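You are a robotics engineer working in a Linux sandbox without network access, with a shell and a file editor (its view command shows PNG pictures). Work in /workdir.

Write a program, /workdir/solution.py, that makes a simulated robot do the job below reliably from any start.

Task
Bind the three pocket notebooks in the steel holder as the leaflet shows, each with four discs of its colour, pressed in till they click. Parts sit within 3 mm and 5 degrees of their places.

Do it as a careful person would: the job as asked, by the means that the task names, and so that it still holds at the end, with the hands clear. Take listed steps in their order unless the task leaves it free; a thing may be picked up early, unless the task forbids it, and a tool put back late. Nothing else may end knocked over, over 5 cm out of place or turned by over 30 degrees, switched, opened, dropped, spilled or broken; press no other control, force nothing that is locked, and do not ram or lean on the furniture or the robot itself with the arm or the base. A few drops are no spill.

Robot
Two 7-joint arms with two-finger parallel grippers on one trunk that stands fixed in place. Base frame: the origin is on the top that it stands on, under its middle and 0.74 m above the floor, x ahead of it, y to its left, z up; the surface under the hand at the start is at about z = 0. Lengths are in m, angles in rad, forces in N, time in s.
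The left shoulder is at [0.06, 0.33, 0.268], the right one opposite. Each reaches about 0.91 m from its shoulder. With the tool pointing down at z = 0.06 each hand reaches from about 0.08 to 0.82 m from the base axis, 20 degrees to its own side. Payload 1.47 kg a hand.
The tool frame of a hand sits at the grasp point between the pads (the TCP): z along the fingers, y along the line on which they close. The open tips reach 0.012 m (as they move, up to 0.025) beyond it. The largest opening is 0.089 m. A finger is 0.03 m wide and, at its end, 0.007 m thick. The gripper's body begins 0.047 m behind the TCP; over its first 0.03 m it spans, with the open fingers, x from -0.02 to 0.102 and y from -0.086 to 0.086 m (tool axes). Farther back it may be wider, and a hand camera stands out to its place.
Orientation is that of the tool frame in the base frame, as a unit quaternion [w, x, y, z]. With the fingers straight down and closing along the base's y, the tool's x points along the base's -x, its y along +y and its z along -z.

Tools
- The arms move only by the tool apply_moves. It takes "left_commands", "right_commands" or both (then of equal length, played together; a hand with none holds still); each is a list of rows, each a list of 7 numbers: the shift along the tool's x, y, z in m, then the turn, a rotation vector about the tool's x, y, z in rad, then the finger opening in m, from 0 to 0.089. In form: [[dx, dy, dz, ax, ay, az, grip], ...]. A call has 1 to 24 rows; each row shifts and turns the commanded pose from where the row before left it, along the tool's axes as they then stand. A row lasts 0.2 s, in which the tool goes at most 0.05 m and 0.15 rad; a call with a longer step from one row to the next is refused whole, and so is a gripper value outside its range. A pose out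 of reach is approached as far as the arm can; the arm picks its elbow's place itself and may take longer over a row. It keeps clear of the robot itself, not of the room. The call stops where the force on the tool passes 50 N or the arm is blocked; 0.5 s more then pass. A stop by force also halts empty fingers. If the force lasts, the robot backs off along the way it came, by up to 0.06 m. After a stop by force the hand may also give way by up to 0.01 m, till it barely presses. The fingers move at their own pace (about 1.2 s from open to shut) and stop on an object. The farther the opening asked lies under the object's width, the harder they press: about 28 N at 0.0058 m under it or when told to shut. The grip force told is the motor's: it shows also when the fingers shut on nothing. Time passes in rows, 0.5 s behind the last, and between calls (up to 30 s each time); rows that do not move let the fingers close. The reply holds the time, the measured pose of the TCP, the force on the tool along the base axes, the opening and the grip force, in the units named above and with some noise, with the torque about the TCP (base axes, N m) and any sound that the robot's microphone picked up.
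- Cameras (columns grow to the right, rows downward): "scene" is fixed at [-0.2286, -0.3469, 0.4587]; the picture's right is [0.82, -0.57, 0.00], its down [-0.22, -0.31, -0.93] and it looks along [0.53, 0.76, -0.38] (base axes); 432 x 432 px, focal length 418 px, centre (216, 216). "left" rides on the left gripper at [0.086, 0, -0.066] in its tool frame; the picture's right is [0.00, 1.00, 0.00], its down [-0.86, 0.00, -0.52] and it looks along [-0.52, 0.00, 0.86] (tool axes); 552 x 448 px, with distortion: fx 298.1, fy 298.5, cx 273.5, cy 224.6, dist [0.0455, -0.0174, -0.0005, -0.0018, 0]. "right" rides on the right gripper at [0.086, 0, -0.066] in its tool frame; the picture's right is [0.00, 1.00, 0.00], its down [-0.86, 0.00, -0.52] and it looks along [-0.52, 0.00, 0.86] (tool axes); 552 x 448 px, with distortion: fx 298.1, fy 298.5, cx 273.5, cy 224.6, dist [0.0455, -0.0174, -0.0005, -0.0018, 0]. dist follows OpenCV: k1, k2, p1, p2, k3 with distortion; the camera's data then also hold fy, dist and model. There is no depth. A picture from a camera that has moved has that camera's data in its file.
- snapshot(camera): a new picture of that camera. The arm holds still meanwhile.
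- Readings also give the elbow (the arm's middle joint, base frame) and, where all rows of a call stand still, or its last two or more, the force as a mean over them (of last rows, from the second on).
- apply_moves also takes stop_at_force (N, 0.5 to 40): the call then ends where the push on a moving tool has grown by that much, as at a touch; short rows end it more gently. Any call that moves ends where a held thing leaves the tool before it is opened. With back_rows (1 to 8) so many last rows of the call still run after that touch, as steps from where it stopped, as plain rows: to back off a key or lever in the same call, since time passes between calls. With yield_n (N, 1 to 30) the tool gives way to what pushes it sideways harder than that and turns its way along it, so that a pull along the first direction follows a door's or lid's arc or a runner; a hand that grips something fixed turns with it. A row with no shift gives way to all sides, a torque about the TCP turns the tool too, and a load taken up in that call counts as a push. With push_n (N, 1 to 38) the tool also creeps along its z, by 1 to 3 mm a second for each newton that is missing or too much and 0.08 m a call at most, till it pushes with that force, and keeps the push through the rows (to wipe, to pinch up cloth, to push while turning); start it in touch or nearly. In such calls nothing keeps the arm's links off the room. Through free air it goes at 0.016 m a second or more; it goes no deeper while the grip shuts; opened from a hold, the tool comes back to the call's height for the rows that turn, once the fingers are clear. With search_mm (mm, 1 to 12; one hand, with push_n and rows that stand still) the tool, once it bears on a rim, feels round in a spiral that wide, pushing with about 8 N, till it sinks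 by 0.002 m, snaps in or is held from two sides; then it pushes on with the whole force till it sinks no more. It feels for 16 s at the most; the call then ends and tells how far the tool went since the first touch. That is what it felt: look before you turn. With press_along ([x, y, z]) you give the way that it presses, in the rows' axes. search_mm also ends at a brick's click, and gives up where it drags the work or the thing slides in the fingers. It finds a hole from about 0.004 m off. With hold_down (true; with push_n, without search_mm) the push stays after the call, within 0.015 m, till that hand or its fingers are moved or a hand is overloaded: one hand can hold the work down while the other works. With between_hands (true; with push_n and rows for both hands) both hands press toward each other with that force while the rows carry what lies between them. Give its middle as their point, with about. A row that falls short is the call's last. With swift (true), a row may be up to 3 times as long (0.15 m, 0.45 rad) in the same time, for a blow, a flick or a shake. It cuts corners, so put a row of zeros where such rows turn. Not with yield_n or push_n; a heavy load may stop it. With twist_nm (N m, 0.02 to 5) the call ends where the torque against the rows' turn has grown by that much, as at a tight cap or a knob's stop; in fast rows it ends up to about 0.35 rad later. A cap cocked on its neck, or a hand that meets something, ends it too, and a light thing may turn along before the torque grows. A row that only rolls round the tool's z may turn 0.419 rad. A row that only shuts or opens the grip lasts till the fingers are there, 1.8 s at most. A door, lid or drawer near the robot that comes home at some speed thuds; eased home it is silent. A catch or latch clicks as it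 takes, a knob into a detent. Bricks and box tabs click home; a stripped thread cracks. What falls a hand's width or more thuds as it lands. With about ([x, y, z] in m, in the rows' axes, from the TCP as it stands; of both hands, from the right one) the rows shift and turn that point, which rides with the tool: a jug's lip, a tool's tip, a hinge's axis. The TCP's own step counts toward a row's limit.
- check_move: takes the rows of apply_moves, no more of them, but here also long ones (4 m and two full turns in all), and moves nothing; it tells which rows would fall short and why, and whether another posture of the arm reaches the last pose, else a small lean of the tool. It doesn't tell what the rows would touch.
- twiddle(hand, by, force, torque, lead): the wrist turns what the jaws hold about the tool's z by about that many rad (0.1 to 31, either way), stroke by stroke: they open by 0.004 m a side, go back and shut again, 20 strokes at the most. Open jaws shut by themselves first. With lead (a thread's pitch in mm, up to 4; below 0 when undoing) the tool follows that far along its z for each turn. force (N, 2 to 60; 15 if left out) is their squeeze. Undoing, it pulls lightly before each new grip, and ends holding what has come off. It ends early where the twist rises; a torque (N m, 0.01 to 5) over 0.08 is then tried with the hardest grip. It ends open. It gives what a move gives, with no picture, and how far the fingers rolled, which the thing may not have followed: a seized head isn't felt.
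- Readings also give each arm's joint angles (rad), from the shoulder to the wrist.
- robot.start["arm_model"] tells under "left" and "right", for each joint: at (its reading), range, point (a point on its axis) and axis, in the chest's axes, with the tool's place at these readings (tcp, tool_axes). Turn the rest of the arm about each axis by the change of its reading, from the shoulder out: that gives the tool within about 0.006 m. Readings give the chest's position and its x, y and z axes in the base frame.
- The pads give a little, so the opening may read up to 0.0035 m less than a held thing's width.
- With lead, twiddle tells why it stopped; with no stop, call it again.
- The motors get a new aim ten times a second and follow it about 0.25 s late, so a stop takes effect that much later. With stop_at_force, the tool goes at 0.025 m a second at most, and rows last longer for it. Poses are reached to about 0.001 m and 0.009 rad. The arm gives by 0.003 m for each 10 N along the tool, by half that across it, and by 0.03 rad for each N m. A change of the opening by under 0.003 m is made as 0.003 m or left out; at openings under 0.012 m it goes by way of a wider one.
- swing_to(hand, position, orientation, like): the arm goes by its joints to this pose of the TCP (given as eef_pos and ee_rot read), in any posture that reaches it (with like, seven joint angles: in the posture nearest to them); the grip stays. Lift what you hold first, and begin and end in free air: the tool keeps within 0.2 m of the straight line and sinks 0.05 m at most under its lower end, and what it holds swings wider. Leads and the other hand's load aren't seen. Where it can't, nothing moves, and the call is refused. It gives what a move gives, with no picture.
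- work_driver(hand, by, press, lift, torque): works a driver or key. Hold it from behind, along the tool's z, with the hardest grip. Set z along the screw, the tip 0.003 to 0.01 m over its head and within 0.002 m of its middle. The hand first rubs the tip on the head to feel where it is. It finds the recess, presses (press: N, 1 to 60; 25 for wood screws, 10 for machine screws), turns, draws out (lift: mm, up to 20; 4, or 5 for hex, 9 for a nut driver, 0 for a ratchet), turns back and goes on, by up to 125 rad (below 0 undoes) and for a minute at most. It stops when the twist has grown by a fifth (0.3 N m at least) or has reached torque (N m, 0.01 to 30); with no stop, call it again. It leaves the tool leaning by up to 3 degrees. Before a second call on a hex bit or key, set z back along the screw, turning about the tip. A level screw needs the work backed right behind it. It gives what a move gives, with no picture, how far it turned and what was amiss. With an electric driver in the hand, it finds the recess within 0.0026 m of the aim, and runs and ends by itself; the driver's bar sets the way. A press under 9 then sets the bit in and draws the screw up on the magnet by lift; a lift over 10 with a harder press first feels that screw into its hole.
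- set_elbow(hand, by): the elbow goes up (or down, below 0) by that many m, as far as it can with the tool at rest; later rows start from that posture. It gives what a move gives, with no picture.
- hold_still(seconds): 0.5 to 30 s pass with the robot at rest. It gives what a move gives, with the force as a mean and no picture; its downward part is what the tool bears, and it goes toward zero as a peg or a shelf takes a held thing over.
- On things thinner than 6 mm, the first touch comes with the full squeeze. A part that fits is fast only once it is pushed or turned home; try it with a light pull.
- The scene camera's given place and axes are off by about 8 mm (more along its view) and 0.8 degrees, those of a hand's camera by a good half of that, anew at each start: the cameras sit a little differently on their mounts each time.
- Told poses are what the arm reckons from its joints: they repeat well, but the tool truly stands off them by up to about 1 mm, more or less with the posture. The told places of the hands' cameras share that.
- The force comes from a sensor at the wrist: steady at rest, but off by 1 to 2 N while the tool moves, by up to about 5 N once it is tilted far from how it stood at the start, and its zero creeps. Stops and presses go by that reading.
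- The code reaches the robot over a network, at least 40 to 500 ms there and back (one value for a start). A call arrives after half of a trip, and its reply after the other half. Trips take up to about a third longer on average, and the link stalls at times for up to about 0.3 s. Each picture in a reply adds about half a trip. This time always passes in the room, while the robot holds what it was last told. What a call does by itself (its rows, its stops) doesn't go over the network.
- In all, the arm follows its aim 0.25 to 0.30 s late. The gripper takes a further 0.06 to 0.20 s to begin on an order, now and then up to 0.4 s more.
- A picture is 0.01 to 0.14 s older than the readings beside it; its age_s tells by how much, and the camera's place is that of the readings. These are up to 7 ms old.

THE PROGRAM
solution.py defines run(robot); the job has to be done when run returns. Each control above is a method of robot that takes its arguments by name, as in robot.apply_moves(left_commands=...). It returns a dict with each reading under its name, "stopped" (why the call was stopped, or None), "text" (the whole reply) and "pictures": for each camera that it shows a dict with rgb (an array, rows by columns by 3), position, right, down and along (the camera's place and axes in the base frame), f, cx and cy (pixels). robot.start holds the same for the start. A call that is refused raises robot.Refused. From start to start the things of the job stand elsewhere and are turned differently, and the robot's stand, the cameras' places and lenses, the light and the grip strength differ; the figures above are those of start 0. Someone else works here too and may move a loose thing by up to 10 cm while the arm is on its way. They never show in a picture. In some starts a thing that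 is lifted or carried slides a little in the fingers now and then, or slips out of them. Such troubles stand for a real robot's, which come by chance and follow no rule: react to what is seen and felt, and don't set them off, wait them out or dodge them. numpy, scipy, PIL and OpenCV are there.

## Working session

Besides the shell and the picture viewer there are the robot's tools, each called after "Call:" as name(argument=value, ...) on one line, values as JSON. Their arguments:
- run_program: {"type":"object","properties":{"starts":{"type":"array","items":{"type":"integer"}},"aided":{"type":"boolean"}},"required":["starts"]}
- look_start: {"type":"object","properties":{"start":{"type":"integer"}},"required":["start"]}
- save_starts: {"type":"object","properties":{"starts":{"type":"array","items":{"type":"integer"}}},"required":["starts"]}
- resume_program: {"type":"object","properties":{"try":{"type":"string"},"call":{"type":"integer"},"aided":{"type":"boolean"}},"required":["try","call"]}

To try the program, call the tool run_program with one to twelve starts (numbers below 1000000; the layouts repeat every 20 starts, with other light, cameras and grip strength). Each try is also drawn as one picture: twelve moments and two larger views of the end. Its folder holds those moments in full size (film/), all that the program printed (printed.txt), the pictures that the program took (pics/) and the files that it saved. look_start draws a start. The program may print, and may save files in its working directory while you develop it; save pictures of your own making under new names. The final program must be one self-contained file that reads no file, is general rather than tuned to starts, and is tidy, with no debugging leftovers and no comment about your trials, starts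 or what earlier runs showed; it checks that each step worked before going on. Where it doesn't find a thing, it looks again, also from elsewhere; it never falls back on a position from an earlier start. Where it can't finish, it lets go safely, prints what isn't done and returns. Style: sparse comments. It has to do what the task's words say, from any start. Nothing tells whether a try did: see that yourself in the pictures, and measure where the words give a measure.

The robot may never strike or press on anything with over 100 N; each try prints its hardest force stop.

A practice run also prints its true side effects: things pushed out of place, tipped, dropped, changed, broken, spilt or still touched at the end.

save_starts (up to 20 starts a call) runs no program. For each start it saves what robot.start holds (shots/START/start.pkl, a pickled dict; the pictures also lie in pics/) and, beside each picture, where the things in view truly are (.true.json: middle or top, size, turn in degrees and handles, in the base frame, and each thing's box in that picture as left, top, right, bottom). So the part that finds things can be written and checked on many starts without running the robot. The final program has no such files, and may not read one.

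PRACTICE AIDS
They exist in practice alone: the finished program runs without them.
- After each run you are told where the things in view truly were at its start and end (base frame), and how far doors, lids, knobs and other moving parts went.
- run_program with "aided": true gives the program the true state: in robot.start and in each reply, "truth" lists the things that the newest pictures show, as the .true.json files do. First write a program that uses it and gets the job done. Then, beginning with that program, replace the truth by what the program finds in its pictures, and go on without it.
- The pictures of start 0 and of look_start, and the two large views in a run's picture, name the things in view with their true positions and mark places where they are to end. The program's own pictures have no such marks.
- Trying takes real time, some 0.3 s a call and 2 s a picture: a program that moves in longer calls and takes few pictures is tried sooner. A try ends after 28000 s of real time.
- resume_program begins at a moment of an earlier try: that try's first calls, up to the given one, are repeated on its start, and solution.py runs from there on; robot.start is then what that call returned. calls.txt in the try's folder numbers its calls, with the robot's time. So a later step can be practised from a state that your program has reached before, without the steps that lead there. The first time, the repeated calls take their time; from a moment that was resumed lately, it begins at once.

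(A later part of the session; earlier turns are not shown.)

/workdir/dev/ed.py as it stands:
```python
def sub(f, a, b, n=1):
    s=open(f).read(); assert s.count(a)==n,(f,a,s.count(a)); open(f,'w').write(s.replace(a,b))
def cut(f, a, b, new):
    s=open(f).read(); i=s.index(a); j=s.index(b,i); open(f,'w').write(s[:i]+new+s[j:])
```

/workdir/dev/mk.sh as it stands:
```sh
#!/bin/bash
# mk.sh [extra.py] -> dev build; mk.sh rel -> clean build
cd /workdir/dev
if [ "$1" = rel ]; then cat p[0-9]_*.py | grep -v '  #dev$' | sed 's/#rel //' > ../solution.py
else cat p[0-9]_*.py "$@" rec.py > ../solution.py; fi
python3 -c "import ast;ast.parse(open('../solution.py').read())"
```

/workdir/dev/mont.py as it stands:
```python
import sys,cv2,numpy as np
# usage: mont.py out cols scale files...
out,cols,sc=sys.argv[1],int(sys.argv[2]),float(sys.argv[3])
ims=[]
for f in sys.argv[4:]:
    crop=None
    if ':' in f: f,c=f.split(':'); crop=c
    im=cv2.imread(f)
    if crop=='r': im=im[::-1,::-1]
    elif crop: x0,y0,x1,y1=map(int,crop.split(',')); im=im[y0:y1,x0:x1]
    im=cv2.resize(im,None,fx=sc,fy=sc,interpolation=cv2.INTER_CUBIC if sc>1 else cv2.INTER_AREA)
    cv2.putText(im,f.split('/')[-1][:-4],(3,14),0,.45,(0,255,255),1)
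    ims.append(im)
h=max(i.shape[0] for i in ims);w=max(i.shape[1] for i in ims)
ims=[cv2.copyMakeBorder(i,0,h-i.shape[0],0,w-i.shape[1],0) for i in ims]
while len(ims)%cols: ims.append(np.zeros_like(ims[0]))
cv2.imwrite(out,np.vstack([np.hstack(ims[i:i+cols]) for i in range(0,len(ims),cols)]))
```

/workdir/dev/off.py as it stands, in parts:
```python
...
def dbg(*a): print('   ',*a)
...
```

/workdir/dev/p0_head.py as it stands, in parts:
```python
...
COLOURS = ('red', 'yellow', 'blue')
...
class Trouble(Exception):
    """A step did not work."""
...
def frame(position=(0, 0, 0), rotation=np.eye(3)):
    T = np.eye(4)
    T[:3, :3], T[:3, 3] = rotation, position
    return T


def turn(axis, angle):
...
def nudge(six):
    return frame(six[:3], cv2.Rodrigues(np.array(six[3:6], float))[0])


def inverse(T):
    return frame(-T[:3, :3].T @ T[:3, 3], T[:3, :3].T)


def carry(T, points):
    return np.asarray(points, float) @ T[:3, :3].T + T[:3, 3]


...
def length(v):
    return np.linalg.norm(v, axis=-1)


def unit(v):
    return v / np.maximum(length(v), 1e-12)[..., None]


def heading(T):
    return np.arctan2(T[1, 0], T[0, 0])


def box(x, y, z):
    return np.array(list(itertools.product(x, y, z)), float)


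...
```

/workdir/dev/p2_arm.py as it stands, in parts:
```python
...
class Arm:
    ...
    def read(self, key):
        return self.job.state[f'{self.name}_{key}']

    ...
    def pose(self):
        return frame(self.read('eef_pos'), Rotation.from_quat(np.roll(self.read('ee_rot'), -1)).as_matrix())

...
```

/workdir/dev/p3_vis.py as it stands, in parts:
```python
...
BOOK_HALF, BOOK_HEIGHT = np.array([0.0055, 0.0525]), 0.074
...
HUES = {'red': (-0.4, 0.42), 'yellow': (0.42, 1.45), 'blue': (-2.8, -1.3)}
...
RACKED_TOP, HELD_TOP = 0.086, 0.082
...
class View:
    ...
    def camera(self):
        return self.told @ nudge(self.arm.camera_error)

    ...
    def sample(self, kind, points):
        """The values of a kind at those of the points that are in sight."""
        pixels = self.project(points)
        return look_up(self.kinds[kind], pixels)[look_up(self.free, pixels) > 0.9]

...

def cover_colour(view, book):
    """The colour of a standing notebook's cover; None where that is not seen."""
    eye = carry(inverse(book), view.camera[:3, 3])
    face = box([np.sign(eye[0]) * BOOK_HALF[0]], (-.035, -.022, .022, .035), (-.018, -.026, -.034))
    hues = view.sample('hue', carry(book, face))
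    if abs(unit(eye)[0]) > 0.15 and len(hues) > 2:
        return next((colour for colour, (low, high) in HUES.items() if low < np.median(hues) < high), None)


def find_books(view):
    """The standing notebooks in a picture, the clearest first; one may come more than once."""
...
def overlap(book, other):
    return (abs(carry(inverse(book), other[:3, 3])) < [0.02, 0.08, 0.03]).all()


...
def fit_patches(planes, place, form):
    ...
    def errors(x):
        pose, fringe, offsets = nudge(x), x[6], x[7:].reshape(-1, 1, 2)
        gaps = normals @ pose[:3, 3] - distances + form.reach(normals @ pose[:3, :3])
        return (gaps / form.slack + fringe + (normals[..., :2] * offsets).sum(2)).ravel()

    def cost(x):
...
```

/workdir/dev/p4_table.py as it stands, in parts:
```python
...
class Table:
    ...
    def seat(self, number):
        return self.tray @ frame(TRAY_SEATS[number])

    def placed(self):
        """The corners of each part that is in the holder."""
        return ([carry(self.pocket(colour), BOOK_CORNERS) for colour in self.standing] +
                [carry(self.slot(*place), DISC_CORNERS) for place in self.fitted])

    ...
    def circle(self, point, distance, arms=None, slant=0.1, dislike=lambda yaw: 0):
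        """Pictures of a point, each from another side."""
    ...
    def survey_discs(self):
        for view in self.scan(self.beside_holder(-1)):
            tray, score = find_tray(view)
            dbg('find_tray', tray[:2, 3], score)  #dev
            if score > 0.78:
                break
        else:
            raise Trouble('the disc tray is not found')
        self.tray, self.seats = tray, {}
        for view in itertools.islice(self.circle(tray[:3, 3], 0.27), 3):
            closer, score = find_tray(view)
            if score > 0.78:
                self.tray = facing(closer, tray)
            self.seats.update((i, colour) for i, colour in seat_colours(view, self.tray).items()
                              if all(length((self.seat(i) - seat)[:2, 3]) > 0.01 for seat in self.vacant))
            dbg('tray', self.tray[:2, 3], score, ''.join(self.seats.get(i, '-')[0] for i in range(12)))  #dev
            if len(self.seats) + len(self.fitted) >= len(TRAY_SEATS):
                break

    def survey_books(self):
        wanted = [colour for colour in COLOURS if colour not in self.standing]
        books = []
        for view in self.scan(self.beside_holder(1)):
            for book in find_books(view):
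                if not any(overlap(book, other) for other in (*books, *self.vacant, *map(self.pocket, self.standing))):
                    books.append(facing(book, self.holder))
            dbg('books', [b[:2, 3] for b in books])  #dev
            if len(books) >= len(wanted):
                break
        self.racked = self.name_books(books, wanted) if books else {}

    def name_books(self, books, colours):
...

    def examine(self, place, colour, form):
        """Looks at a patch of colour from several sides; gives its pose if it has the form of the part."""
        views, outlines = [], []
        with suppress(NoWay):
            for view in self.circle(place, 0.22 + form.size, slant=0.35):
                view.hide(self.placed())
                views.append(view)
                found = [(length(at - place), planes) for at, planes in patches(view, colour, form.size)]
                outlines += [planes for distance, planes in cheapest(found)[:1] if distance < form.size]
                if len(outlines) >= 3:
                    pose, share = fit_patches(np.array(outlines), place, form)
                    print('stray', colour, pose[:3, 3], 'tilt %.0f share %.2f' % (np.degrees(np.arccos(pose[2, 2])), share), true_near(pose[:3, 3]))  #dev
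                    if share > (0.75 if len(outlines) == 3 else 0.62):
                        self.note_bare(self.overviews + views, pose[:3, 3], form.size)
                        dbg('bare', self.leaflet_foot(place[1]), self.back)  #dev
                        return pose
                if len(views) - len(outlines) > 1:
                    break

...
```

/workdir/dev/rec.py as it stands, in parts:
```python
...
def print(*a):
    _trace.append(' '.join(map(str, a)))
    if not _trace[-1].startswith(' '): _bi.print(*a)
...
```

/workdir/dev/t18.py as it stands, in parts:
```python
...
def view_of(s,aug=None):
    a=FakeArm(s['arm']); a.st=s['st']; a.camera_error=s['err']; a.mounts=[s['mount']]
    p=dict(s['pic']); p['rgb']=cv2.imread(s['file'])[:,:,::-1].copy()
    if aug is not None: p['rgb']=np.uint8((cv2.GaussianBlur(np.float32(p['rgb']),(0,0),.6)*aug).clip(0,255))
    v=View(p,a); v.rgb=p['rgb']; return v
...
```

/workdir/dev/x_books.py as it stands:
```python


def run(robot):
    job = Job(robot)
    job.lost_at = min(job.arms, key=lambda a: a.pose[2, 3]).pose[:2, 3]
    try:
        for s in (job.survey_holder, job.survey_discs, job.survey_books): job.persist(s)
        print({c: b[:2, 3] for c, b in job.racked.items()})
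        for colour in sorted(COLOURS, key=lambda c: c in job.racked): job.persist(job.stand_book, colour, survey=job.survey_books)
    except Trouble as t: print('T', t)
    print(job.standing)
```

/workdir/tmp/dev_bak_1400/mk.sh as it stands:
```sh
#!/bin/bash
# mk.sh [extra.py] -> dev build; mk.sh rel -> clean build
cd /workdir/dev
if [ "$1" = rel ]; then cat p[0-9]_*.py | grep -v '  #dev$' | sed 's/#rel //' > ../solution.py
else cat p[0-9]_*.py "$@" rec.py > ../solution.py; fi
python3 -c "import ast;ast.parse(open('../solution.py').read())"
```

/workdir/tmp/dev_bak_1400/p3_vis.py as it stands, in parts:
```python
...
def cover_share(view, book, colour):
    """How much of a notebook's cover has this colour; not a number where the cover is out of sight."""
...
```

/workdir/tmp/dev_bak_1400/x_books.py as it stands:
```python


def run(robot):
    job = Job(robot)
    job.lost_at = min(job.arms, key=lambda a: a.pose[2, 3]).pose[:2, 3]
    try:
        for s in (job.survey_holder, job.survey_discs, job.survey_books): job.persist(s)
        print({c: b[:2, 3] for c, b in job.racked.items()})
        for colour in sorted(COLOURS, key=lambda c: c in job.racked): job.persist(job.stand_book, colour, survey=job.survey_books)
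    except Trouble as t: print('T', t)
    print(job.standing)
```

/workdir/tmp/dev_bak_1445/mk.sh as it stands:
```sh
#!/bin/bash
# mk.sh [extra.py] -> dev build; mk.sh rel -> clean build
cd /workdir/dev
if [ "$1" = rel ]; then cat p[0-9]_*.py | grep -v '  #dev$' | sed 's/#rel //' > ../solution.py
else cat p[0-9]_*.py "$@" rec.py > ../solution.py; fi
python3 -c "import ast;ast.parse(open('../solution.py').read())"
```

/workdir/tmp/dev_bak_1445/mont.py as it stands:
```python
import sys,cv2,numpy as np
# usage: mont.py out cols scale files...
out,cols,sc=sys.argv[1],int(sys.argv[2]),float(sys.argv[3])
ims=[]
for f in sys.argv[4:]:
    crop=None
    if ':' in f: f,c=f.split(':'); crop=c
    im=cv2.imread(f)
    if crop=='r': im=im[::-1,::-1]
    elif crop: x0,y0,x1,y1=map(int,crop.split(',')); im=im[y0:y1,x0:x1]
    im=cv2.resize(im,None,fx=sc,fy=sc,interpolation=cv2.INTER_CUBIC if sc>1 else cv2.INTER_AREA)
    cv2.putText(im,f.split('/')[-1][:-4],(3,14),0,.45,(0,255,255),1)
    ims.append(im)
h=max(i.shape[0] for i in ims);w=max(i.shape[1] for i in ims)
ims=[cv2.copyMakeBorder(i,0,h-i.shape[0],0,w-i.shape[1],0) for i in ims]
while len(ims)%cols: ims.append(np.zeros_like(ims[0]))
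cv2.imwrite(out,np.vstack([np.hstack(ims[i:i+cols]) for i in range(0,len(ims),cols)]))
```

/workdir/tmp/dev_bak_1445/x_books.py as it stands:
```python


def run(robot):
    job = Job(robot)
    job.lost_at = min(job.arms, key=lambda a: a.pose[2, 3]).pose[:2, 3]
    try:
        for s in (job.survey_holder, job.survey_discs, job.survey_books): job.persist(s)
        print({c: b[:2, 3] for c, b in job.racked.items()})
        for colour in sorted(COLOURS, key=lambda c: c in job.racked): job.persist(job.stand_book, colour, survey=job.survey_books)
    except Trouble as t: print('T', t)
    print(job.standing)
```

Call:
resume_program(try="016_start15", call=64, aided=true)

```text
start 15: the program ran to its end; ended at 217 s after 92 calls; force stops 0; side effects: none; picture: runs/036_start15/film.png
truly, at the start (base frame, m): pocket notebook middle [0.29, 0.246, 0.049], turned -87.0 degrees; pocket notebook middle [0.354, 0.249, 0.049], turned -87.0 degrees; pocket notebook middle [0.225, 0.243, 0.049], turned -87.0 degrees; binding disc middle [0.262, -0.079, 0.026], turned -117.0 degrees; binding disc middle [0.211, -0.18, 0.026], turned -117.0 degrees; binding disc middle [0.283, -0.174, 0.026], turned -117.0 degrees; binding disc middle [0.356, -0.168, 0.026], turned -117.0 degrees; binding disc middle [0.228, -0.146, 0.026], turned -117.0 degrees; binding disc middle [0.317, -0.106, 0.026], turned -117.0 degrees; binding disc middle [0.266, -0.208, 0.026], turned -117.0 degrees; binding disc middle [0.373, -0.134, 0.026], turned -117.0 degrees; binding disc middle [0.245, -0.112, 0.026], turned -117.0 degrees; binding disc middle [0.3, -0.14, 0.026], turned -117.0 degrees; binding disc middle [0.339, -0.202, 0.026], turned -117.0 degrees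; binding disc middle [0.321, -0.236, 0.026], turned -117.0 degrees; leaflet middle [0.581, 0.146, 0.133], turned -100.0 degrees
truly, at the end (base frame, m): pocket notebook middle [0.222, 0.076, 0.045], turned -90.0 degrees; pocket notebook middle [0.287, 0.075, 0.045], turned -90.0 degrees; pocket notebook middle [0.352, 0.075, 0.045], turned -90.0 degrees; binding disc middle [0.262, -0.079, 0.026], turned -117.0 degrees; binding disc middle [0.211, -0.18, 0.026], turned -117.0 degrees; binding disc middle [0.283, -0.174, 0.026], turned -117.0 degrees; binding disc middle [0.356, -0.168, 0.026], turned -117.0 degrees; binding disc middle [0.228, -0.146, 0.026], turned -117.0 degrees; binding disc middle [0.317, -0.106, 0.026], turned -117.0 degrees; binding disc middle [0.266, -0.208, 0.026], turned -117.0 degrees; binding disc middle [0.373, -0.134, 0.026], turned -117.0 degrees; binding disc middle [0.245, -0.112, 0.026], turned -117.0 degrees; binding disc middle [0.3, -0.14, 0.026], turned -117.0 degrees; binding disc middle [0.339, -0.202, 0.026], turned -117.0 degrees; binding disc middle [0.321, -0.236, 0.026], turned -117.0 degrees; notebook rack middle [0.288, 0.246, 0.013], turned -88.0 degrees
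{'red': array([0.2889, 0.2458]), 'yellow': array([0.3543, 0.2496]), 'blue': array([0.225 , 0.2429])}
slid blue [-0.4  5.  -1. ] 0.0
book high blue 0.028
{'blue', 'yellow', 'red'}
```

```bash
cd /workdir/runs; ls -d *start14; cat 025_start14/printed.txt; grep -v "^  #" 035_start14/trace.txt | cut -c1-220 | head -90
```

```text
006_start14
016_start14
022_start14
025_start14
035_start14
{'yellow': array([0.3648, 0.5007]), 'red': array([0.3134, 0.5104])}
stray blue [0.2731 0.4901 0.0488] tilt 63 share 0.88 [('pock', [0.278, 0.489, 0.047], -102.0, 31)]
fallen [0.2779 0.489  0.0463] [ 0.4365 -0.1242  0.8911] [('pock', [0.278, 0.489, 0.047], -102.0, 31)] #56
setback: the yellow notebook is not where it was
{'yellow', 'blue', 'red'}
    fingers 0.8448275862068966 [-0.0028  0.0029 -0.0039  0.0004  0.004   0.0064]
    fingers 0.7321428571428571 [-0.0046 -0.0055  0.001   0.001   0.0004 -0.0008]
    find_holder [0.4747 0.0836] 0.25
    find_holder [ 0.1888 -0.3421] 0.10833333333333334
    find_holder [0.286 0.325] 0.9625
    find_tray [0.3154 0.1063] 0.9981748
    tray [0.3168 0.1077] 0.9697617 rybryrbybbry
    fits []
    books []
    fits []
    books []
    fits [1.]
    books [array([0.3648, 0.5009])]
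    fits [1.   1.   1.   1.   0.74 0.74]
    books [array([0.3648, 0.5009]), array([0.3131, 0.5107])]
    fits [1. 1. 1. 1.]
    books [array([0.3648, 0.5009]), array([0.3131, 0.5107])]
    fits [1. 1.]
    books [array([0.3648, 0.5009]), array([0.3131, 0.5107])]
    fits [1.   1.   1.   1.   0.74]
    books [array([0.3648, 0.5009]), array([0.3131, 0.5107])]
    fits [1.   1.   1.   1.   0.73 0.73]
    books [array([0.3648, 0.5009]), array([0.3131, 0.5107])]
    fits []
    books [array([0.3648, 0.5009]), array([0.3131, 0.5107])]
    fits []
    books [array([0.3648, 0.5009]), array([0.3131, 0.5107])]
    votes [0. 1. 0. 0. 0. 1.]
{'yellow': array([0.3648, 0.5009]), 'blue': array([0.3131, 0.5107])}
    calibrated left 0.9261744966442953 [-0.0021  0.0032 -0.0038  0.0016  0.0031  0.0083] [0.2864 0.3253 0.    ] -0.0015274448714698956
    calibrated right 0.9290540540540541 [-0.005  -0.0057  0.0008  0.0011  0.0061 -0.001 ] [0.287  0.3245 0.    ] 0.0029058548255100954
stray red [0.3081 0.5156 0.0501] tilt 81 share 0.68 [('pock', [0.308, 0.512, 0.049], -102.0, 11)]
stray red [0.3056 0.5085 0.0418] tilt 80 share 0.72 [('pock', [0.308, 0.512, 0.049], -102.0, 11)]
setback: a red part is not found
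   at stand_book ('red',) #87 [('pock', [0.278, 0.489, 0.047], -102.0, 31)]
    fits [1.   1.   1.   0.83 0.83 0.73 0.73]
    books [array([0.3652, 0.5012]), array([0.3133, 0.5114])]
    fits [1. 1.]
    books [array([0.3652, 0.5012]), array([0.3133, 0.5114])]
    fits [1.  1.  1.  1.  0.8]
    books [array([0.3652, 0.5012]), array([0.3133, 0.5114])]
    fits [1.   1.   1.   1.   0.74 0.74 0.73 0.73]
    books [array([0.3652, 0.5012]), array([0.3133, 0.5114])]
    fits [1.   1.   0.79 0.79 0.79 0.79]
    books [array([0.3652, 0.5012]), array([0.3133, 0.5114])]
    fits []
    books [array([0.3652, 0.5012]), array([0.3133, 0.5114])]
    fits []
    books [array([0.3652, 0.5012]), array([0.3133, 0.5114])]
    votes [0. 1. 0. 0. 0. 1.]
stray red [0.3066 0.5137 0.0472] tilt 79 share 0.61 [('pock', [0.308, 0.512, 0.049], -102.0, 11)]
stray red [0.302  0.5146 0.0448] tilt 73 share 0.69 [('pock', [0.308, 0.512, 0.049], -102.0, 11)]
setback: a red part is not found
   at stand_book ('red',) #150 [('pock', [0.278, 0.489, 0.047], -102.0, 31)]
    fits [1.   1.   1.   1.   0.77 0.77]
    books [array([0.3655, 0.5011]), array([0.3136, 0.5113])]
    fits []
    books [array([0.3655, 0.5011]), array([0.3136, 0.5113])]
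    fits [1. 1. 1. 1.]
    books [array([0.3655, 0.5011]), array([0.3136, 0.5113])]
    fits [1. 1. 1. 1.]
    books [array([0.3655, 0.5011]), array([0.3136, 0.5113])]
    fits []
    books [array([0.3655, 0.5011]), array([0.3136, 0.5113])]
    fits [1. 1. 1. 1.]
    books [array([0.3655, 0.5011]), array([0.3136, 0.5113])]
    fits []
    books [array([0.3655, 0.5011]), array([0.3136, 0.5113])]
    votes [0. 1. 0. 1. 0. 0.]
    BOOK red left 1.1621688650764948 1.216166632580176 -0.032876553231625215 0.4999999999999999
    racked [-0.     -0.0003  0.    ] 0.000998090734025403 0.9857142857142858
setback: something is in the way of the fingers
   at stand_book ('red',) #172 [('pock', [0.272, 0.49, 0.043], -102.0, 42)]
    fits [1.   1.   1.   1.   0.76 0.76]
    books [array([0.3136, 0.5111]), array([0.3648, 0.5011])]
    fits [1.   1.   0.79 0.79 0.73]
    books [array([0.3136, 0.5111]), array([0.3648, 0.5011])]
    fits [1.   1.   1.   1.   0.77]
    books [array([0.3136, 0.5111]), array([0.3648, 0.5011])]
    fits [1.   1.   1.   1.   0.74 0.74 0.73 0.73]
    books [array([0.3136, 0.5111]), array([0.3648, 0.5011])]
    fits [1.   1.   1.   1.   0.77 0.77]
    books [array([0.3136, 0.5111]), array([0.3648, 0.5011])]
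    fits [0.74]
    books [array([0.3136, 0.5111]), array([0.3648, 0.5011])]
    fits []
    books [array([0.3136, 0.5111]), array([0.3648, 0.5011])]
    votes [1. 0. 0. 0. 1. 0.]
    BOOK red left 1.0903661709231516 1.118920598054906 -0.032876553231625215 0.4999999999999999
    racked [ 0.0005 -0.0004  0.    ] 0.0009541180318039522 0.9714285714285714
```

View /workdir/runs/035_start14/film.png

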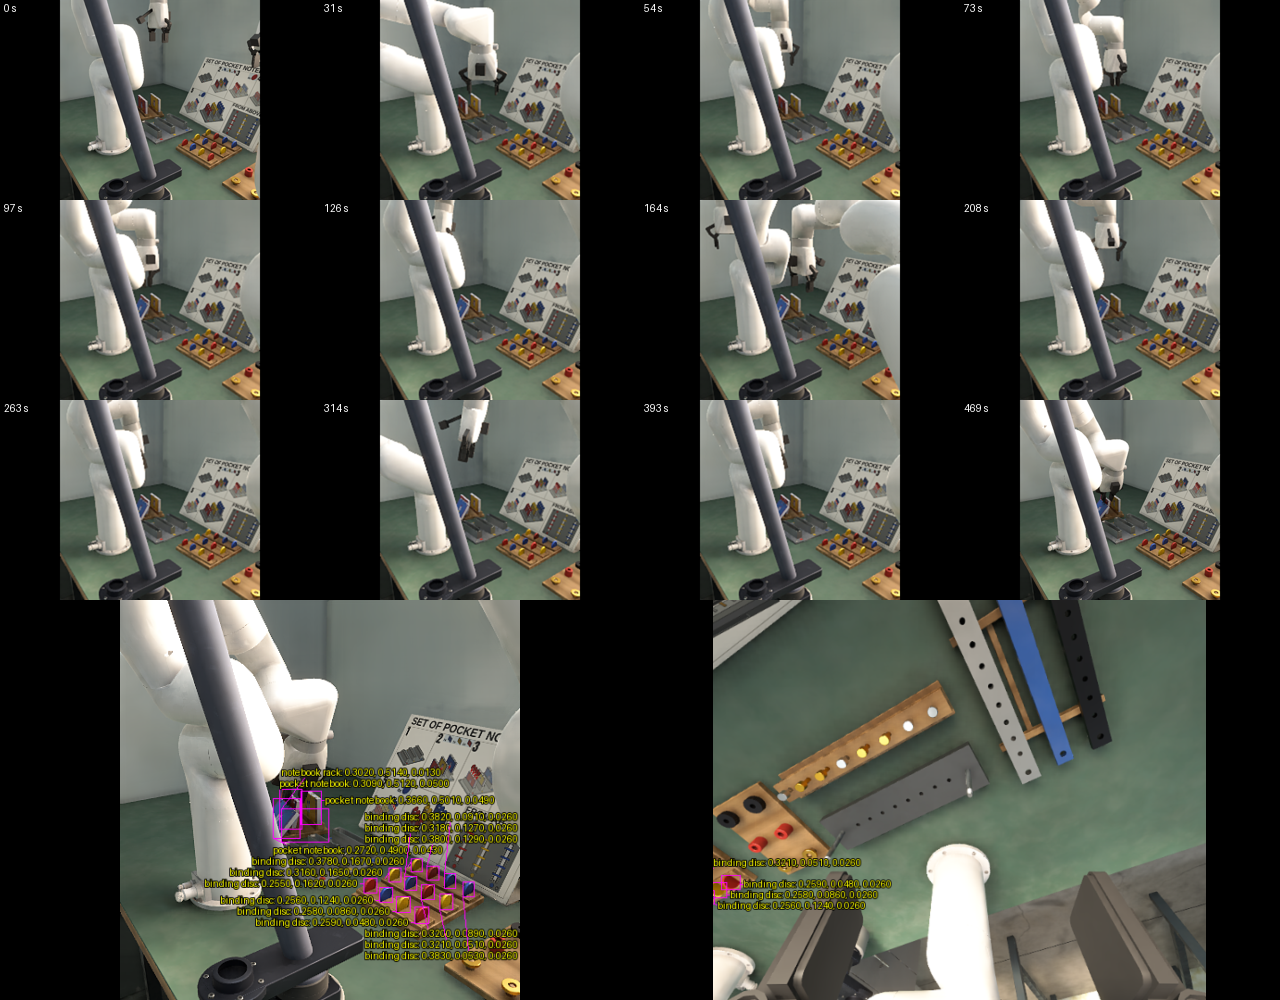

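```bash
cd /workdir/tmp/dev_bak_1400; grep -n "def name_books" -A22 p4_table.py; grep -n "def wrong_cover" -B22 -A14 p3_vis.py; grep -n "doubted\|wrong_cover" p*.py; grep -n "votes" /workdir/runs/025_start14/trace.txt
```

```text
189:    def name_books(self, books, colours):
190-        votes = np.zeros((len(books), len(colours)))
191-        for view in self.circle(np.mean(books, axis=0)[:3, 3] - 0.02 * Z, 0.26, slant=0.55,
192-                                dislike=lambda yaw: 4 * np.sin(yaw - heading(books[0])) ** 2):
193-            votes += np.nan_to_num([[cover_share(view, book, colour) for colour in colours] for book in books])
194-            rows, columns = linear_sum_assignment(-votes)
195-            dbg('votes', votes.ravel())  #dev
196-            if (votes[rows, columns] < 0.4).sum() <= (len(books) == len(colours)):
197-                return {colours[j]: books[i] for i, j in zip(rows, columns)}
198-        raise Trouble('the colours of the notebooks are not seen')
199-
200-    def find_stray(self, colour, side, size, reach, slack):
201-        """Searches the table for a fallen part; gives its pose, z along its upward normal."""
202-        for arm in self.arms:
203-            self.prepare(arm)
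204-        near = self.beside_holder(side)[0] if self.lost_at is None else self.lost_at
205-        tried = []
206-        self.overviews.clear()
207-        for overview in self.scan([near, self.holder[:2, 3], *self.beside_holder(side)]):
208-            overview.hide(self.placed())
209-            for _, place in cheapest((length(place[:2] - near), place) for place, _ in patches(overview, colour, size)):
210-                if place[0] > self.leaflet_foot(place[1]) + 0.05 or any(length(place - p) < 0.02 for p in tried):
211-                    continue
306-def find_disc(view, pose, colour, reach):
307-    """The level shift of a pose at which a disc's silhouette best covers its colour, and how well it does."""
308-    steps = np.linspace(-reach, reach, 49)
309-    shifts = box(steps, steps, [0]) @ pose[:3, :3]
310-    shape = disc_edges(carry(inverse(pose), view.camera[:3, 3]))
311-    pixels = view.project(carry(pose, shifts[:, None, None] + shape[:, 0] + [[[-1e-3]], [[1e-3]]] * shape[:, 2]))
312-    without_glints = cv2.morphologyEx(view.tints[colour], cv2.MORPH_CLOSE, None, iterations=4)
313-    inside, outside = np.moveaxis(look_up(without_glints, pixels), 1, 0)
314-    score = np.tanh(1.5 * (inside - outside)).mean(1)
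315-    weight = np.exp(30 * (score - score.max()))
316-    return pose @ frame(weight @ shifts / weight.sum()), score.max()
317-
318-
319-def cover_share(view, book, colour):
320-    """How much of a notebook's cover has this colour; not a number where the cover is out of sight."""
321-    eye = carry(inverse(book), view.camera[:3, 3])
322-    if abs(unit(eye)[0]) < 0.15:
323-        return np.nan
324-    face = box([np.sign(eye[0]) * BOOK_HALF[0]], (-.035, -.022, .022, .035), (-.018, -.026, -.034))
325-    return view.share(colour, carry(book, face))
326-
327-
328:def wrong_cover(view, book, colour):
329-    """Yellow fades in the shade, so it is told by being neither red nor blue."""
330-    return any(cover_share(view, book, c) < 0.1 if c == colour else cover_share(view, book, c) > 0.6
331-               for c in ('red', 'blue'))
332-
333-
334-def find_books(view):
335-    """The standing notebooks in a picture, the clearest first; one may come more than once."""
336-    along, top = np.linspace(-0.047, 0.047, 12), [RACKED_TOP]
337-    pattern = [('pale', box((-0.002, 0.002), along, top), 1),
338-               ('pale', np.r_[box((-0.009, 0.009), along, top), box([0], (-.06, -.057, .057, .06), top)], -1)]
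339-    found = []
340-    for pose, y in itertools.product(search(view, pattern, HALF_TURN, 8, 0.04), (0, -.008, .008, -.022, .022)):
341-        book, share = refine(view, pose @ shift(0, y, RACKED_TOP), BOOK_EDGES, LEVEL, (5, 3, 2))
342-        found.append((1 - share * len(view.sample('pale', carry(book, PAGES[:, 0]))) / len(PAGES), book))
p3_vis.py:328:def wrong_cover(view, book, colour):
p4_table.py:26:        self.overviews, self.vacant, self.doubted, self.lost_at = [], [], set(), None
p5_job.py:206:        if colour not in self.doubted and any(wrong_cover(view, other, c) for c, other in self.racked.items()
p5_job.py:208:            self.doubted.add(colour)
57:    votes [0.     0.7492 0.     0.25   0.     0.2071]
60:    votes [0.     1.7492 0.     1.2463 0.     0.2071]
198:    votes [1.]
```

```bash
cd /workdir/dev; grep -n -B1 "votes" /workdir/runs/035_start14/trace.txt | cut -c1-100; cat pic.py; grep -ln "cover_colour\|cover_share" t*.py; sed -n 1,30p t27.py
```

```text
56-  #29 snapshot left
57:    votes [0. 1. 0. 0. 0. 1.]
--
153-  #104 snapshot left
154:    votes [0. 1. 0. 0. 0. 1.]
--
234-  #166 snapshot left
235:    votes [0. 1. 0. 1. 0. 0.]
--
277-  #190 snapshot left
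278:    votes [1. 0. 0. 0. 1. 0.]
--
320-  #214 snapshot left
321:    votes [1. 0. 0. 0. 1. 0.]
--
363-  #238 snapshot left
364:    votes [1. 0. 0. 0. 1. 0.]
# pic.py run call... -> file names of the snapshots taken at (or last before) those calls
import sys,pickle,glob,os
d='/workdir/runs/'+sys.argv[1]; log=pickle.load(open(d+'/log.pkl','rb'))
files=sorted((f for f in glob.glob(d+'/pics/*.png') if '/000_' not in f),key=lambda f:int(os.path.basename(f).split('_')[0]))
ns=[n for n,l in enumerate(log) if l[0]=='snapshot']; files=files[-len(ns):]
print(' '.join(files[max(i for i,n in enumerate(ns) if n<=int(c))] for c in sys.argv[2:]))
t20.py
t_vis.py
exec(open('/workdir/dev/off.py').read())
vs,arms,log,holder=load_cal('/workdir/runs/032_start42',lambda n,o,p:o>.08 and p['position'][2]<.3 and (80<n<95 or 112<n<126 or 178<n<191))
ims=[]
for v in vs:
    p=np.array([.419,.175,.003] if v.n<100 else [.407,.083,.003]); u=v.project(p); c=tuple(map(float,u))
    im=cv2.resize(cv2.getRectSubPix(v.rgb[:,:,::-1].copy(),(60,60),c),None,fx=3,fy=3,interpolation=cv2.INTER_CUBIC)
    ti=cv2.resize(np.uint8((cv2.getRectSubPix(v.tints['blue'],(60,60),c)*200+50).clip(0,255)),None,fx=3,fy=3)[...,None].repeat(3,2)
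    cv2.putText(im,'%d %s %s'%(v.n,v.arm.name[0],v.rgb[int(u[1]),int(u[0])]),(2,12),0,.4,(255,255,255))
    m=[pl for at,pl in patches(v,'blue',.028) if length(at-p)<.03]
    if m:
        e=(m[0][:,:3]@p-m[0][:,3]+DISC_FORM.reach(m[0][:,:3]))*1e3; print(v.n,v.arm.name,e[::4].round(1))
    ims.append(np.vstack([im,ti]))
ims=ims[:14]+[0*ims[0]]*(14-len(ims))
cv2.imwrite('/workdir/tmp/m.png',np.vstack([np.hstack(ims[:7]),np.hstack(ims[7:])]))
```

```bash
cd /workdir/dev; cat t20.py; python3 mont.py /workdir/tmp/m.png 2 1 $(python3 pic.py 035_start14 29 104 166 190)
```

```text
__name__='x'
exec(open('/workdir/dev/t18.py').read())
def arc(r,a,n): t=np.linspace(-a,a,n); return r*np.c_[np.sin(t),0*t,np.cos(t)]
ARCS=[DISC_CROWN,arc(.0115,1.1,7),arc(.0115,1.4,9),arc(.0105,1.3,9),arc(.012,1.2,9)]
for aug in (None,[1.15,1.12,1.05],[.95,1.02,1.12]):
  R={}
  for s in S:
    if s['kind']=='tray' and s['tray'][1]>.78 and s['run']!='019_start10':
        v=view_of(s,aug); tray=s['tray'][0]
        for i,t in enumerate(seats_true(s,v)):
            P=tray@frame(TRAY_SEATS[i])
            if len(v.sample('red',carry(P,ARCS[2])))<9: continue
            for c in COLOURS: R.setdefault((c,c[0]==t),[]).append([v.share(c,carry(P,a)) for a in ARCS])
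  print(aug)
  for k in sorted(R):
    a=np.sort(np.array(R[k]),axis=0); print(k,len(a),*(a[:3] if k[1] else a[-3:]).round(2))
H={}
for s in S:
    if s['kind'] in('racked','votes'):
        v=view_of(s)
        for c,t in s['books'].items():
            if not any(length(np.subtract(t['centre'],u['centre']))<.004 for u in s['truth'] if 'centre' in u): continue
            book=frame([*t['centre'][:2],RACKED_TOP],turn(2,np.radians(t['yaw']+90)))
            eye=carry(inverse(book),v.camera[:3,3])
            if abs(unit(eye)[0])<.15 or (s['kind']=='racked' and abs(eye[0])>.1): continue
            face = box([np.sign(eye[0]) * BOOK_HALF[0]], (-.035, -.022, .022, .035), (-.018, -.026, -.034))
            px=v.project(carry(book,face)); ok=look_up(v.free,px)>.9
            if not ok.any(): continue
            bl=cv2.GaussianBlur(np.float32(v.rgb),(0,0),.6)
            rgb=np.median([look_up(bl[...,k],px[ok]) for k in range(3)],axis=1)
            h=np.degrees(np.arctan2(np.sqrt(3)*(rgb[1]-rgb[2]),2*rgb[0]-rgb[1]-rgb[2]))
            H.setdefault((s['kind'],c),[]).append([h,np.ptp(rgb)/rgb.max(),cover_share(v,book,c)])
for k in sorted(H):
    a=np.sort(np.array(H[k]),axis=0); print(k,len(a),*a[[0,1,len(a)//2,-2,-1]].T.round(2))
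```

View /workdir/tmp/m.png

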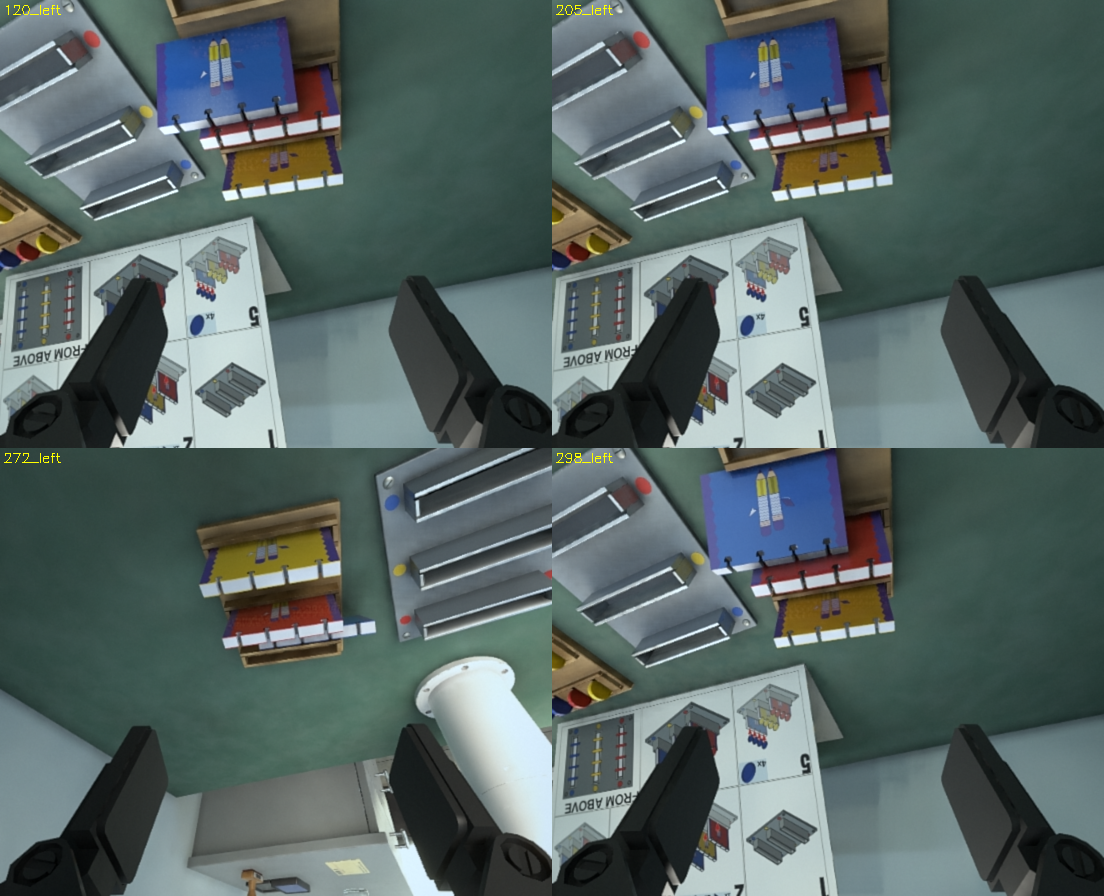

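```bash
cd /workdir/dev; cat > /tmp/e3.py <<'EOF'
exec(open('/workdir/dev/ed.py').read())
cut('p3_vis.py','def cover_colour','def find_books','''def cover_share(view, book, colour):
    """How much of a standing notebook's cover is seen to have the hue of this colour."""
    eye = carry(inverse(book), view.camera[:3, 3])
    face = box([np.sign(eye[0]) * BOOK_HALF[0]], (-.035, -.022, .022, .035), (-.018, -.026, -.034))
    hues = view.sample('hue', carry(book, face))
    low, high = HUES[colour]
    return ((low < hues) & (hues < high)).sum() / len(face) * (abs(unit(eye)[0]) > 0.15)


''')
cut('p4_table.py','    def name_books','    def examine','''    def name_books(self, books, colours):
        """Tells the notebooks by their covers; from all sides where one is missing, since it may lean on another."""
        shares, complete = np.zeros((len(books), len(colours))), len(books) == len(colours)
        for view in self.circle(np.mean(books, axis=0)[:3, 3] - 0.02 * Z, 0.26, slant=0.55,
                                dislike=lambda yaw: 4 * np.sin(yaw - heading(books[0])) ** 2):
            shares = np.maximum(shares, [[cover_share(view, book, colour) for colour in colours] for book in books])
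            rows, columns = linear_sum_assignment(-shares)
            dbg('votes', shares.ravel())  #dev
            sure = (shares[rows, columns] < 0.6).sum() <= complete
            if sure and complete:
                break
        if not sure:
            raise Trouble('the colours of the notebooks are not seen')
        return {colours[j]: books[i] for i, j in zip(rows, columns)}

''')
EOF
python3 /tmp/e3.py; cat > t31.py <<'EOF'
__name__='x'
exec(open('/workdir/dev/t18.py').read())
rnd=np.random.default_rng(0)
for aug in (None,[1.15,1.12,1.05],[.95,1.02,1.12],[1.12,1,.9]):
  H={}
  for s in S:
    if s['kind']=='votes':
        v=view_of(s,aug)
        for c,t in s['books'].items():
            if not any(length(np.subtract(t['centre'],u['centre']))<.004 for u in s['truth'] if 'centre' in u): continue
            book=frame([*(t['centre'][:2]+rnd.normal(0,.002,2)),RACKED_TOP],turn(2,np.radians(t['yaw']+90)))
            for k in COLOURS: H.setdefault((c,k),[]).append(cover_share(v,book,k))
  print(aug)
  for k in sorted(H):
    a=np.sort(H[k]); print(k,len(a),(a[:6] if k[0]==k[1] else a[-3:]).round(2))
EOF
python3 t31.py
```

```text
None
('blue', 'blue') 38 [1. 1. 1. 1. 1. 1.]
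('blue', 'red') 38 [0. 0. 0.]
('blue', 'yellow') 38 [0. 0. 0.]
('red', 'blue') 38 [0. 0. 0.]
('red', 'red') 38 [1. 1. 1. 1. 1. 1.]
('red', 'yellow') 38 [0. 0. 0.]
('yellow', 'blue') 38 [0. 0. 0.]
('yellow', 'red') 38 [0. 0. 0.]
('yellow', 'yellow') 38 [1. 1. 1. 1. 1. 1.]
[1.15, 1.12, 1.05]
('blue', 'blue') 38 [1. 1. 1. 1. 1. 1.]
('blue', 'red') 38 [0. 0. 0.]
('blue', 'yellow') 38 [0. 0. 0.]
('red', 'blue') 38 [0. 0. 0.]
('red', 'red') 38 [1. 1. 1. 1. 1. 1.]
('red', 'yellow') 38 [0. 0. 0.]
('yellow', 'blue') 38 [0. 0. 0.]
('yellow', 'red') 38 [0. 0. 0.]
('yellow', 'yellow') 38 [1. 1. 1. 1. 1. 1.]
[0.95, 1.02, 1.12]
('blue', 'blue') 38 [1. 1. 1. 1. 1. 1.]
('blue', 'red') 38 [0. 0. 0.]
('blue', 'yellow') 38 [0. 0. 0.]
('red', 'blue') 38 [0. 0. 0.]
('red', 'red') 38 [1. 1. 1. 1. 1. 1.]
('red', 'yellow') 38 [0. 0. 0.]
('yellow', 'blue') 38 [0. 0. 0.]
('yellow', 'red') 38 [0. 0. 0.]
('yellow', 'yellow') 38 [0.67 1.   1.   1.   1.   1.  ]
[1.12, 1, 0.9]
('blue', 'blue') 38 [1. 1. 1. 1. 1. 1.]
('blue', 'red') 38 [0. 0. 0.]
('blue', 'yellow') 38 [0. 0. 0.]
('red', 'blue') 38 [0. 0. 0.]
('red', 'red') 38 [1. 1. 1. 1. 1. 1.]
('red', 'yellow') 38 [0. 0. 0.]
('yellow', 'blue') 38 [0. 0. 0.]
('yellow', 'red') 38 [0. 0. 0.]
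('yellow', 'yellow') 38 [1. 1. 1. 1. 1. 1.]
```

```bash
cd /workdir/dev; sed -i 's/^    print(job.standing)/    job.leave(); print(job.standing)/' x_books.py; ./mk.sh x_books.py
```

```text
(no output)
```

Call:
resume_program(try="016_start14", call=69, aided=true)

```text
start 14: the program ran to its end; ended at 380 s after 190 calls; force stops 0; side effects: none; picture: runs/037_start14/film.png
truly, at the start (base frame, m): pocket notebook middle [0.302, 0.514, 0.049], turned -102.0 degrees; pocket notebook middle [0.366, 0.5, 0.049], turned -102.0 degrees; binding disc middle [0.255, 0.162, 0.026], turned -88.0 degrees; binding disc middle [0.259, 0.048, 0.026], turned -88.0 degrees; binding disc middle [0.32, 0.089, 0.026], turned -88.0 degrees; binding disc middle [0.38, 0.129, 0.026], turned -88.0 degrees; binding disc middle [0.258, 0.086, 0.026], turned -88.0 degrees; binding disc middle [0.316, 0.165, 0.026], turned -88.0 degrees; binding disc middle [0.321, 0.051, 0.026], turned -88.0 degrees; binding disc middle [0.378, 0.167, 0.026], turned -88.0 degrees; binding disc middle [0.256, 0.124, 0.026], turned -88.0 degrees; binding disc middle [0.318, 0.127, 0.026], turned -88.0 degrees; binding disc middle [0.382, 0.091, 0.026], turned -88.0 degrees; binding disc middle [0.383, 0.053, 0.026], turned -88.0 degrees; leaflet middle [0.537, 0.208, 0.133], turned -94.0 degrees; thumb nut middle [0.357, -0.06, 0.017], turned 90.0 degrees
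truly, at the end (base frame, m): pocket notebook middle [0.222, 0.326, 0.045], turned -90.0 degrees; pocket notebook middle [0.287, 0.326, 0.045], turned -90.0 degrees; pocket notebook middle [0.352, 0.324, 0.045], turned 90.0 degrees; binding disc middle [0.255, 0.162, 0.026], turned -88.0 degrees; binding disc middle [0.259, 0.048, 0.026], turned -88.0 degrees; binding disc middle [0.32, 0.089, 0.026], turned -88.0 degrees; binding disc middle [0.38, 0.129, 0.026], turned -88.0 degrees; binding disc middle [0.258, 0.086, 0.026], turned -88.0 degrees; binding disc middle [0.316, 0.165, 0.026], turned -88.0 degrees; binding disc middle [0.321, 0.051, 0.026], turned -88.0 degrees; binding disc middle [0.378, 0.167, 0.026], turned -88.0 degrees; binding disc middle [0.256, 0.124, 0.026], turned -88.0 degrees; binding disc middle [0.318, 0.127, 0.026], turned -88.0 degrees; binding disc middle [0.382, 0.091, 0.026], turned -88.0 degrees; binding disc middle [0.383, 0.053, 0.026], turned -88.0 degrees; short punch pin middle [0.352, -0.307, 0.03], turned -90.0 degrees
{'yellow': array([0.3651, 0.5007]), 'red': array([0.3135, 0.5105])}
stray blue [0.2736 0.4903 0.0539] tilt 63 share 0.91 [('pock', [0.278, 0.489, 0.047], -102.0, 31)]
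fallen [0.2783 0.4893 0.0514] [ 0.4454 -0.1197  0.8873] [('pock', [0.278, 0.489, 0.047], -102.0, 31)] #60
slid blue [ 0.2 -0.6 -4.9] 0.0
book high blue 0.024
book high blue 0.0287
setback: the yellow notebook is not where it was
stray yellow [0.3748 0.4988 0.0372] tilt 89 share 0.88 [('pock', [0.377, 0.499, 0.049], -102.0, 0)]
fallen [0.3694 0.5    0.0371] [-0.0066  0.0109  0.9999] [('pock', [0.377, 0.499, 0.049], -102.0, 0)] #158
{'blue', 'yellow', 'red'}
```

```bash
cd /workdir/dev; cat > /tmp/e4.py <<'EOF'
exec(open('/workdir/dev/ed.py').read())
sub('p3_vis.py','''        pose, fringe, offsets = nudge(x), x[6], x[7:].reshape(-1, 1, 2)
        gaps = normals @ pose[:3, 3] - distances + form.reach(normals @ pose[:3, :3])
        return (gaps / form.slack + fringe + (normals[..., :2] * offsets).sum(2)).ravel()
''','''        pose, fringe, view_offsets = nudge(x), x[6], 0.0007 * x[7:].reshape(-1, 1, 2)
        gaps = normals @ pose[:3, 3] - distances + form.reach(normals @ pose[:3, :3])
        return ((gaps + (normals[..., :2] * view_offsets).sum(2)) / form.slack + fringe).ravel()
''')
f='p4_table.py'
sub(f,'''    def placed(self):''','''    def is_vacant(self, pose):
        return any(length((pose - empty)[:3, 3]) < 0.007 for empty in self.vacant)

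    def placed(self):''')
sub(f,'''                              if all(length((self.seat(i) - seat)[:2, 3]) > 0.01 for seat in self.vacant))''',
'''                              if not self.is_vacant(self.seat(i)))''')
sub(f,'''            for book in find_books(view):
                if not any(overlap(book, other) for other in (*books, *self.vacant, *map(self.pocket, self.standing))):
''','''            for book in itertools.filterfalse(self.is_vacant, find_books(view)):
                if not any(overlap(book, other) for other in (*books, *map(self.pocket, self.standing))):
''')
EOF
python3 /tmp/e4.py; ./mk.sh
```

```text
(no output)
```

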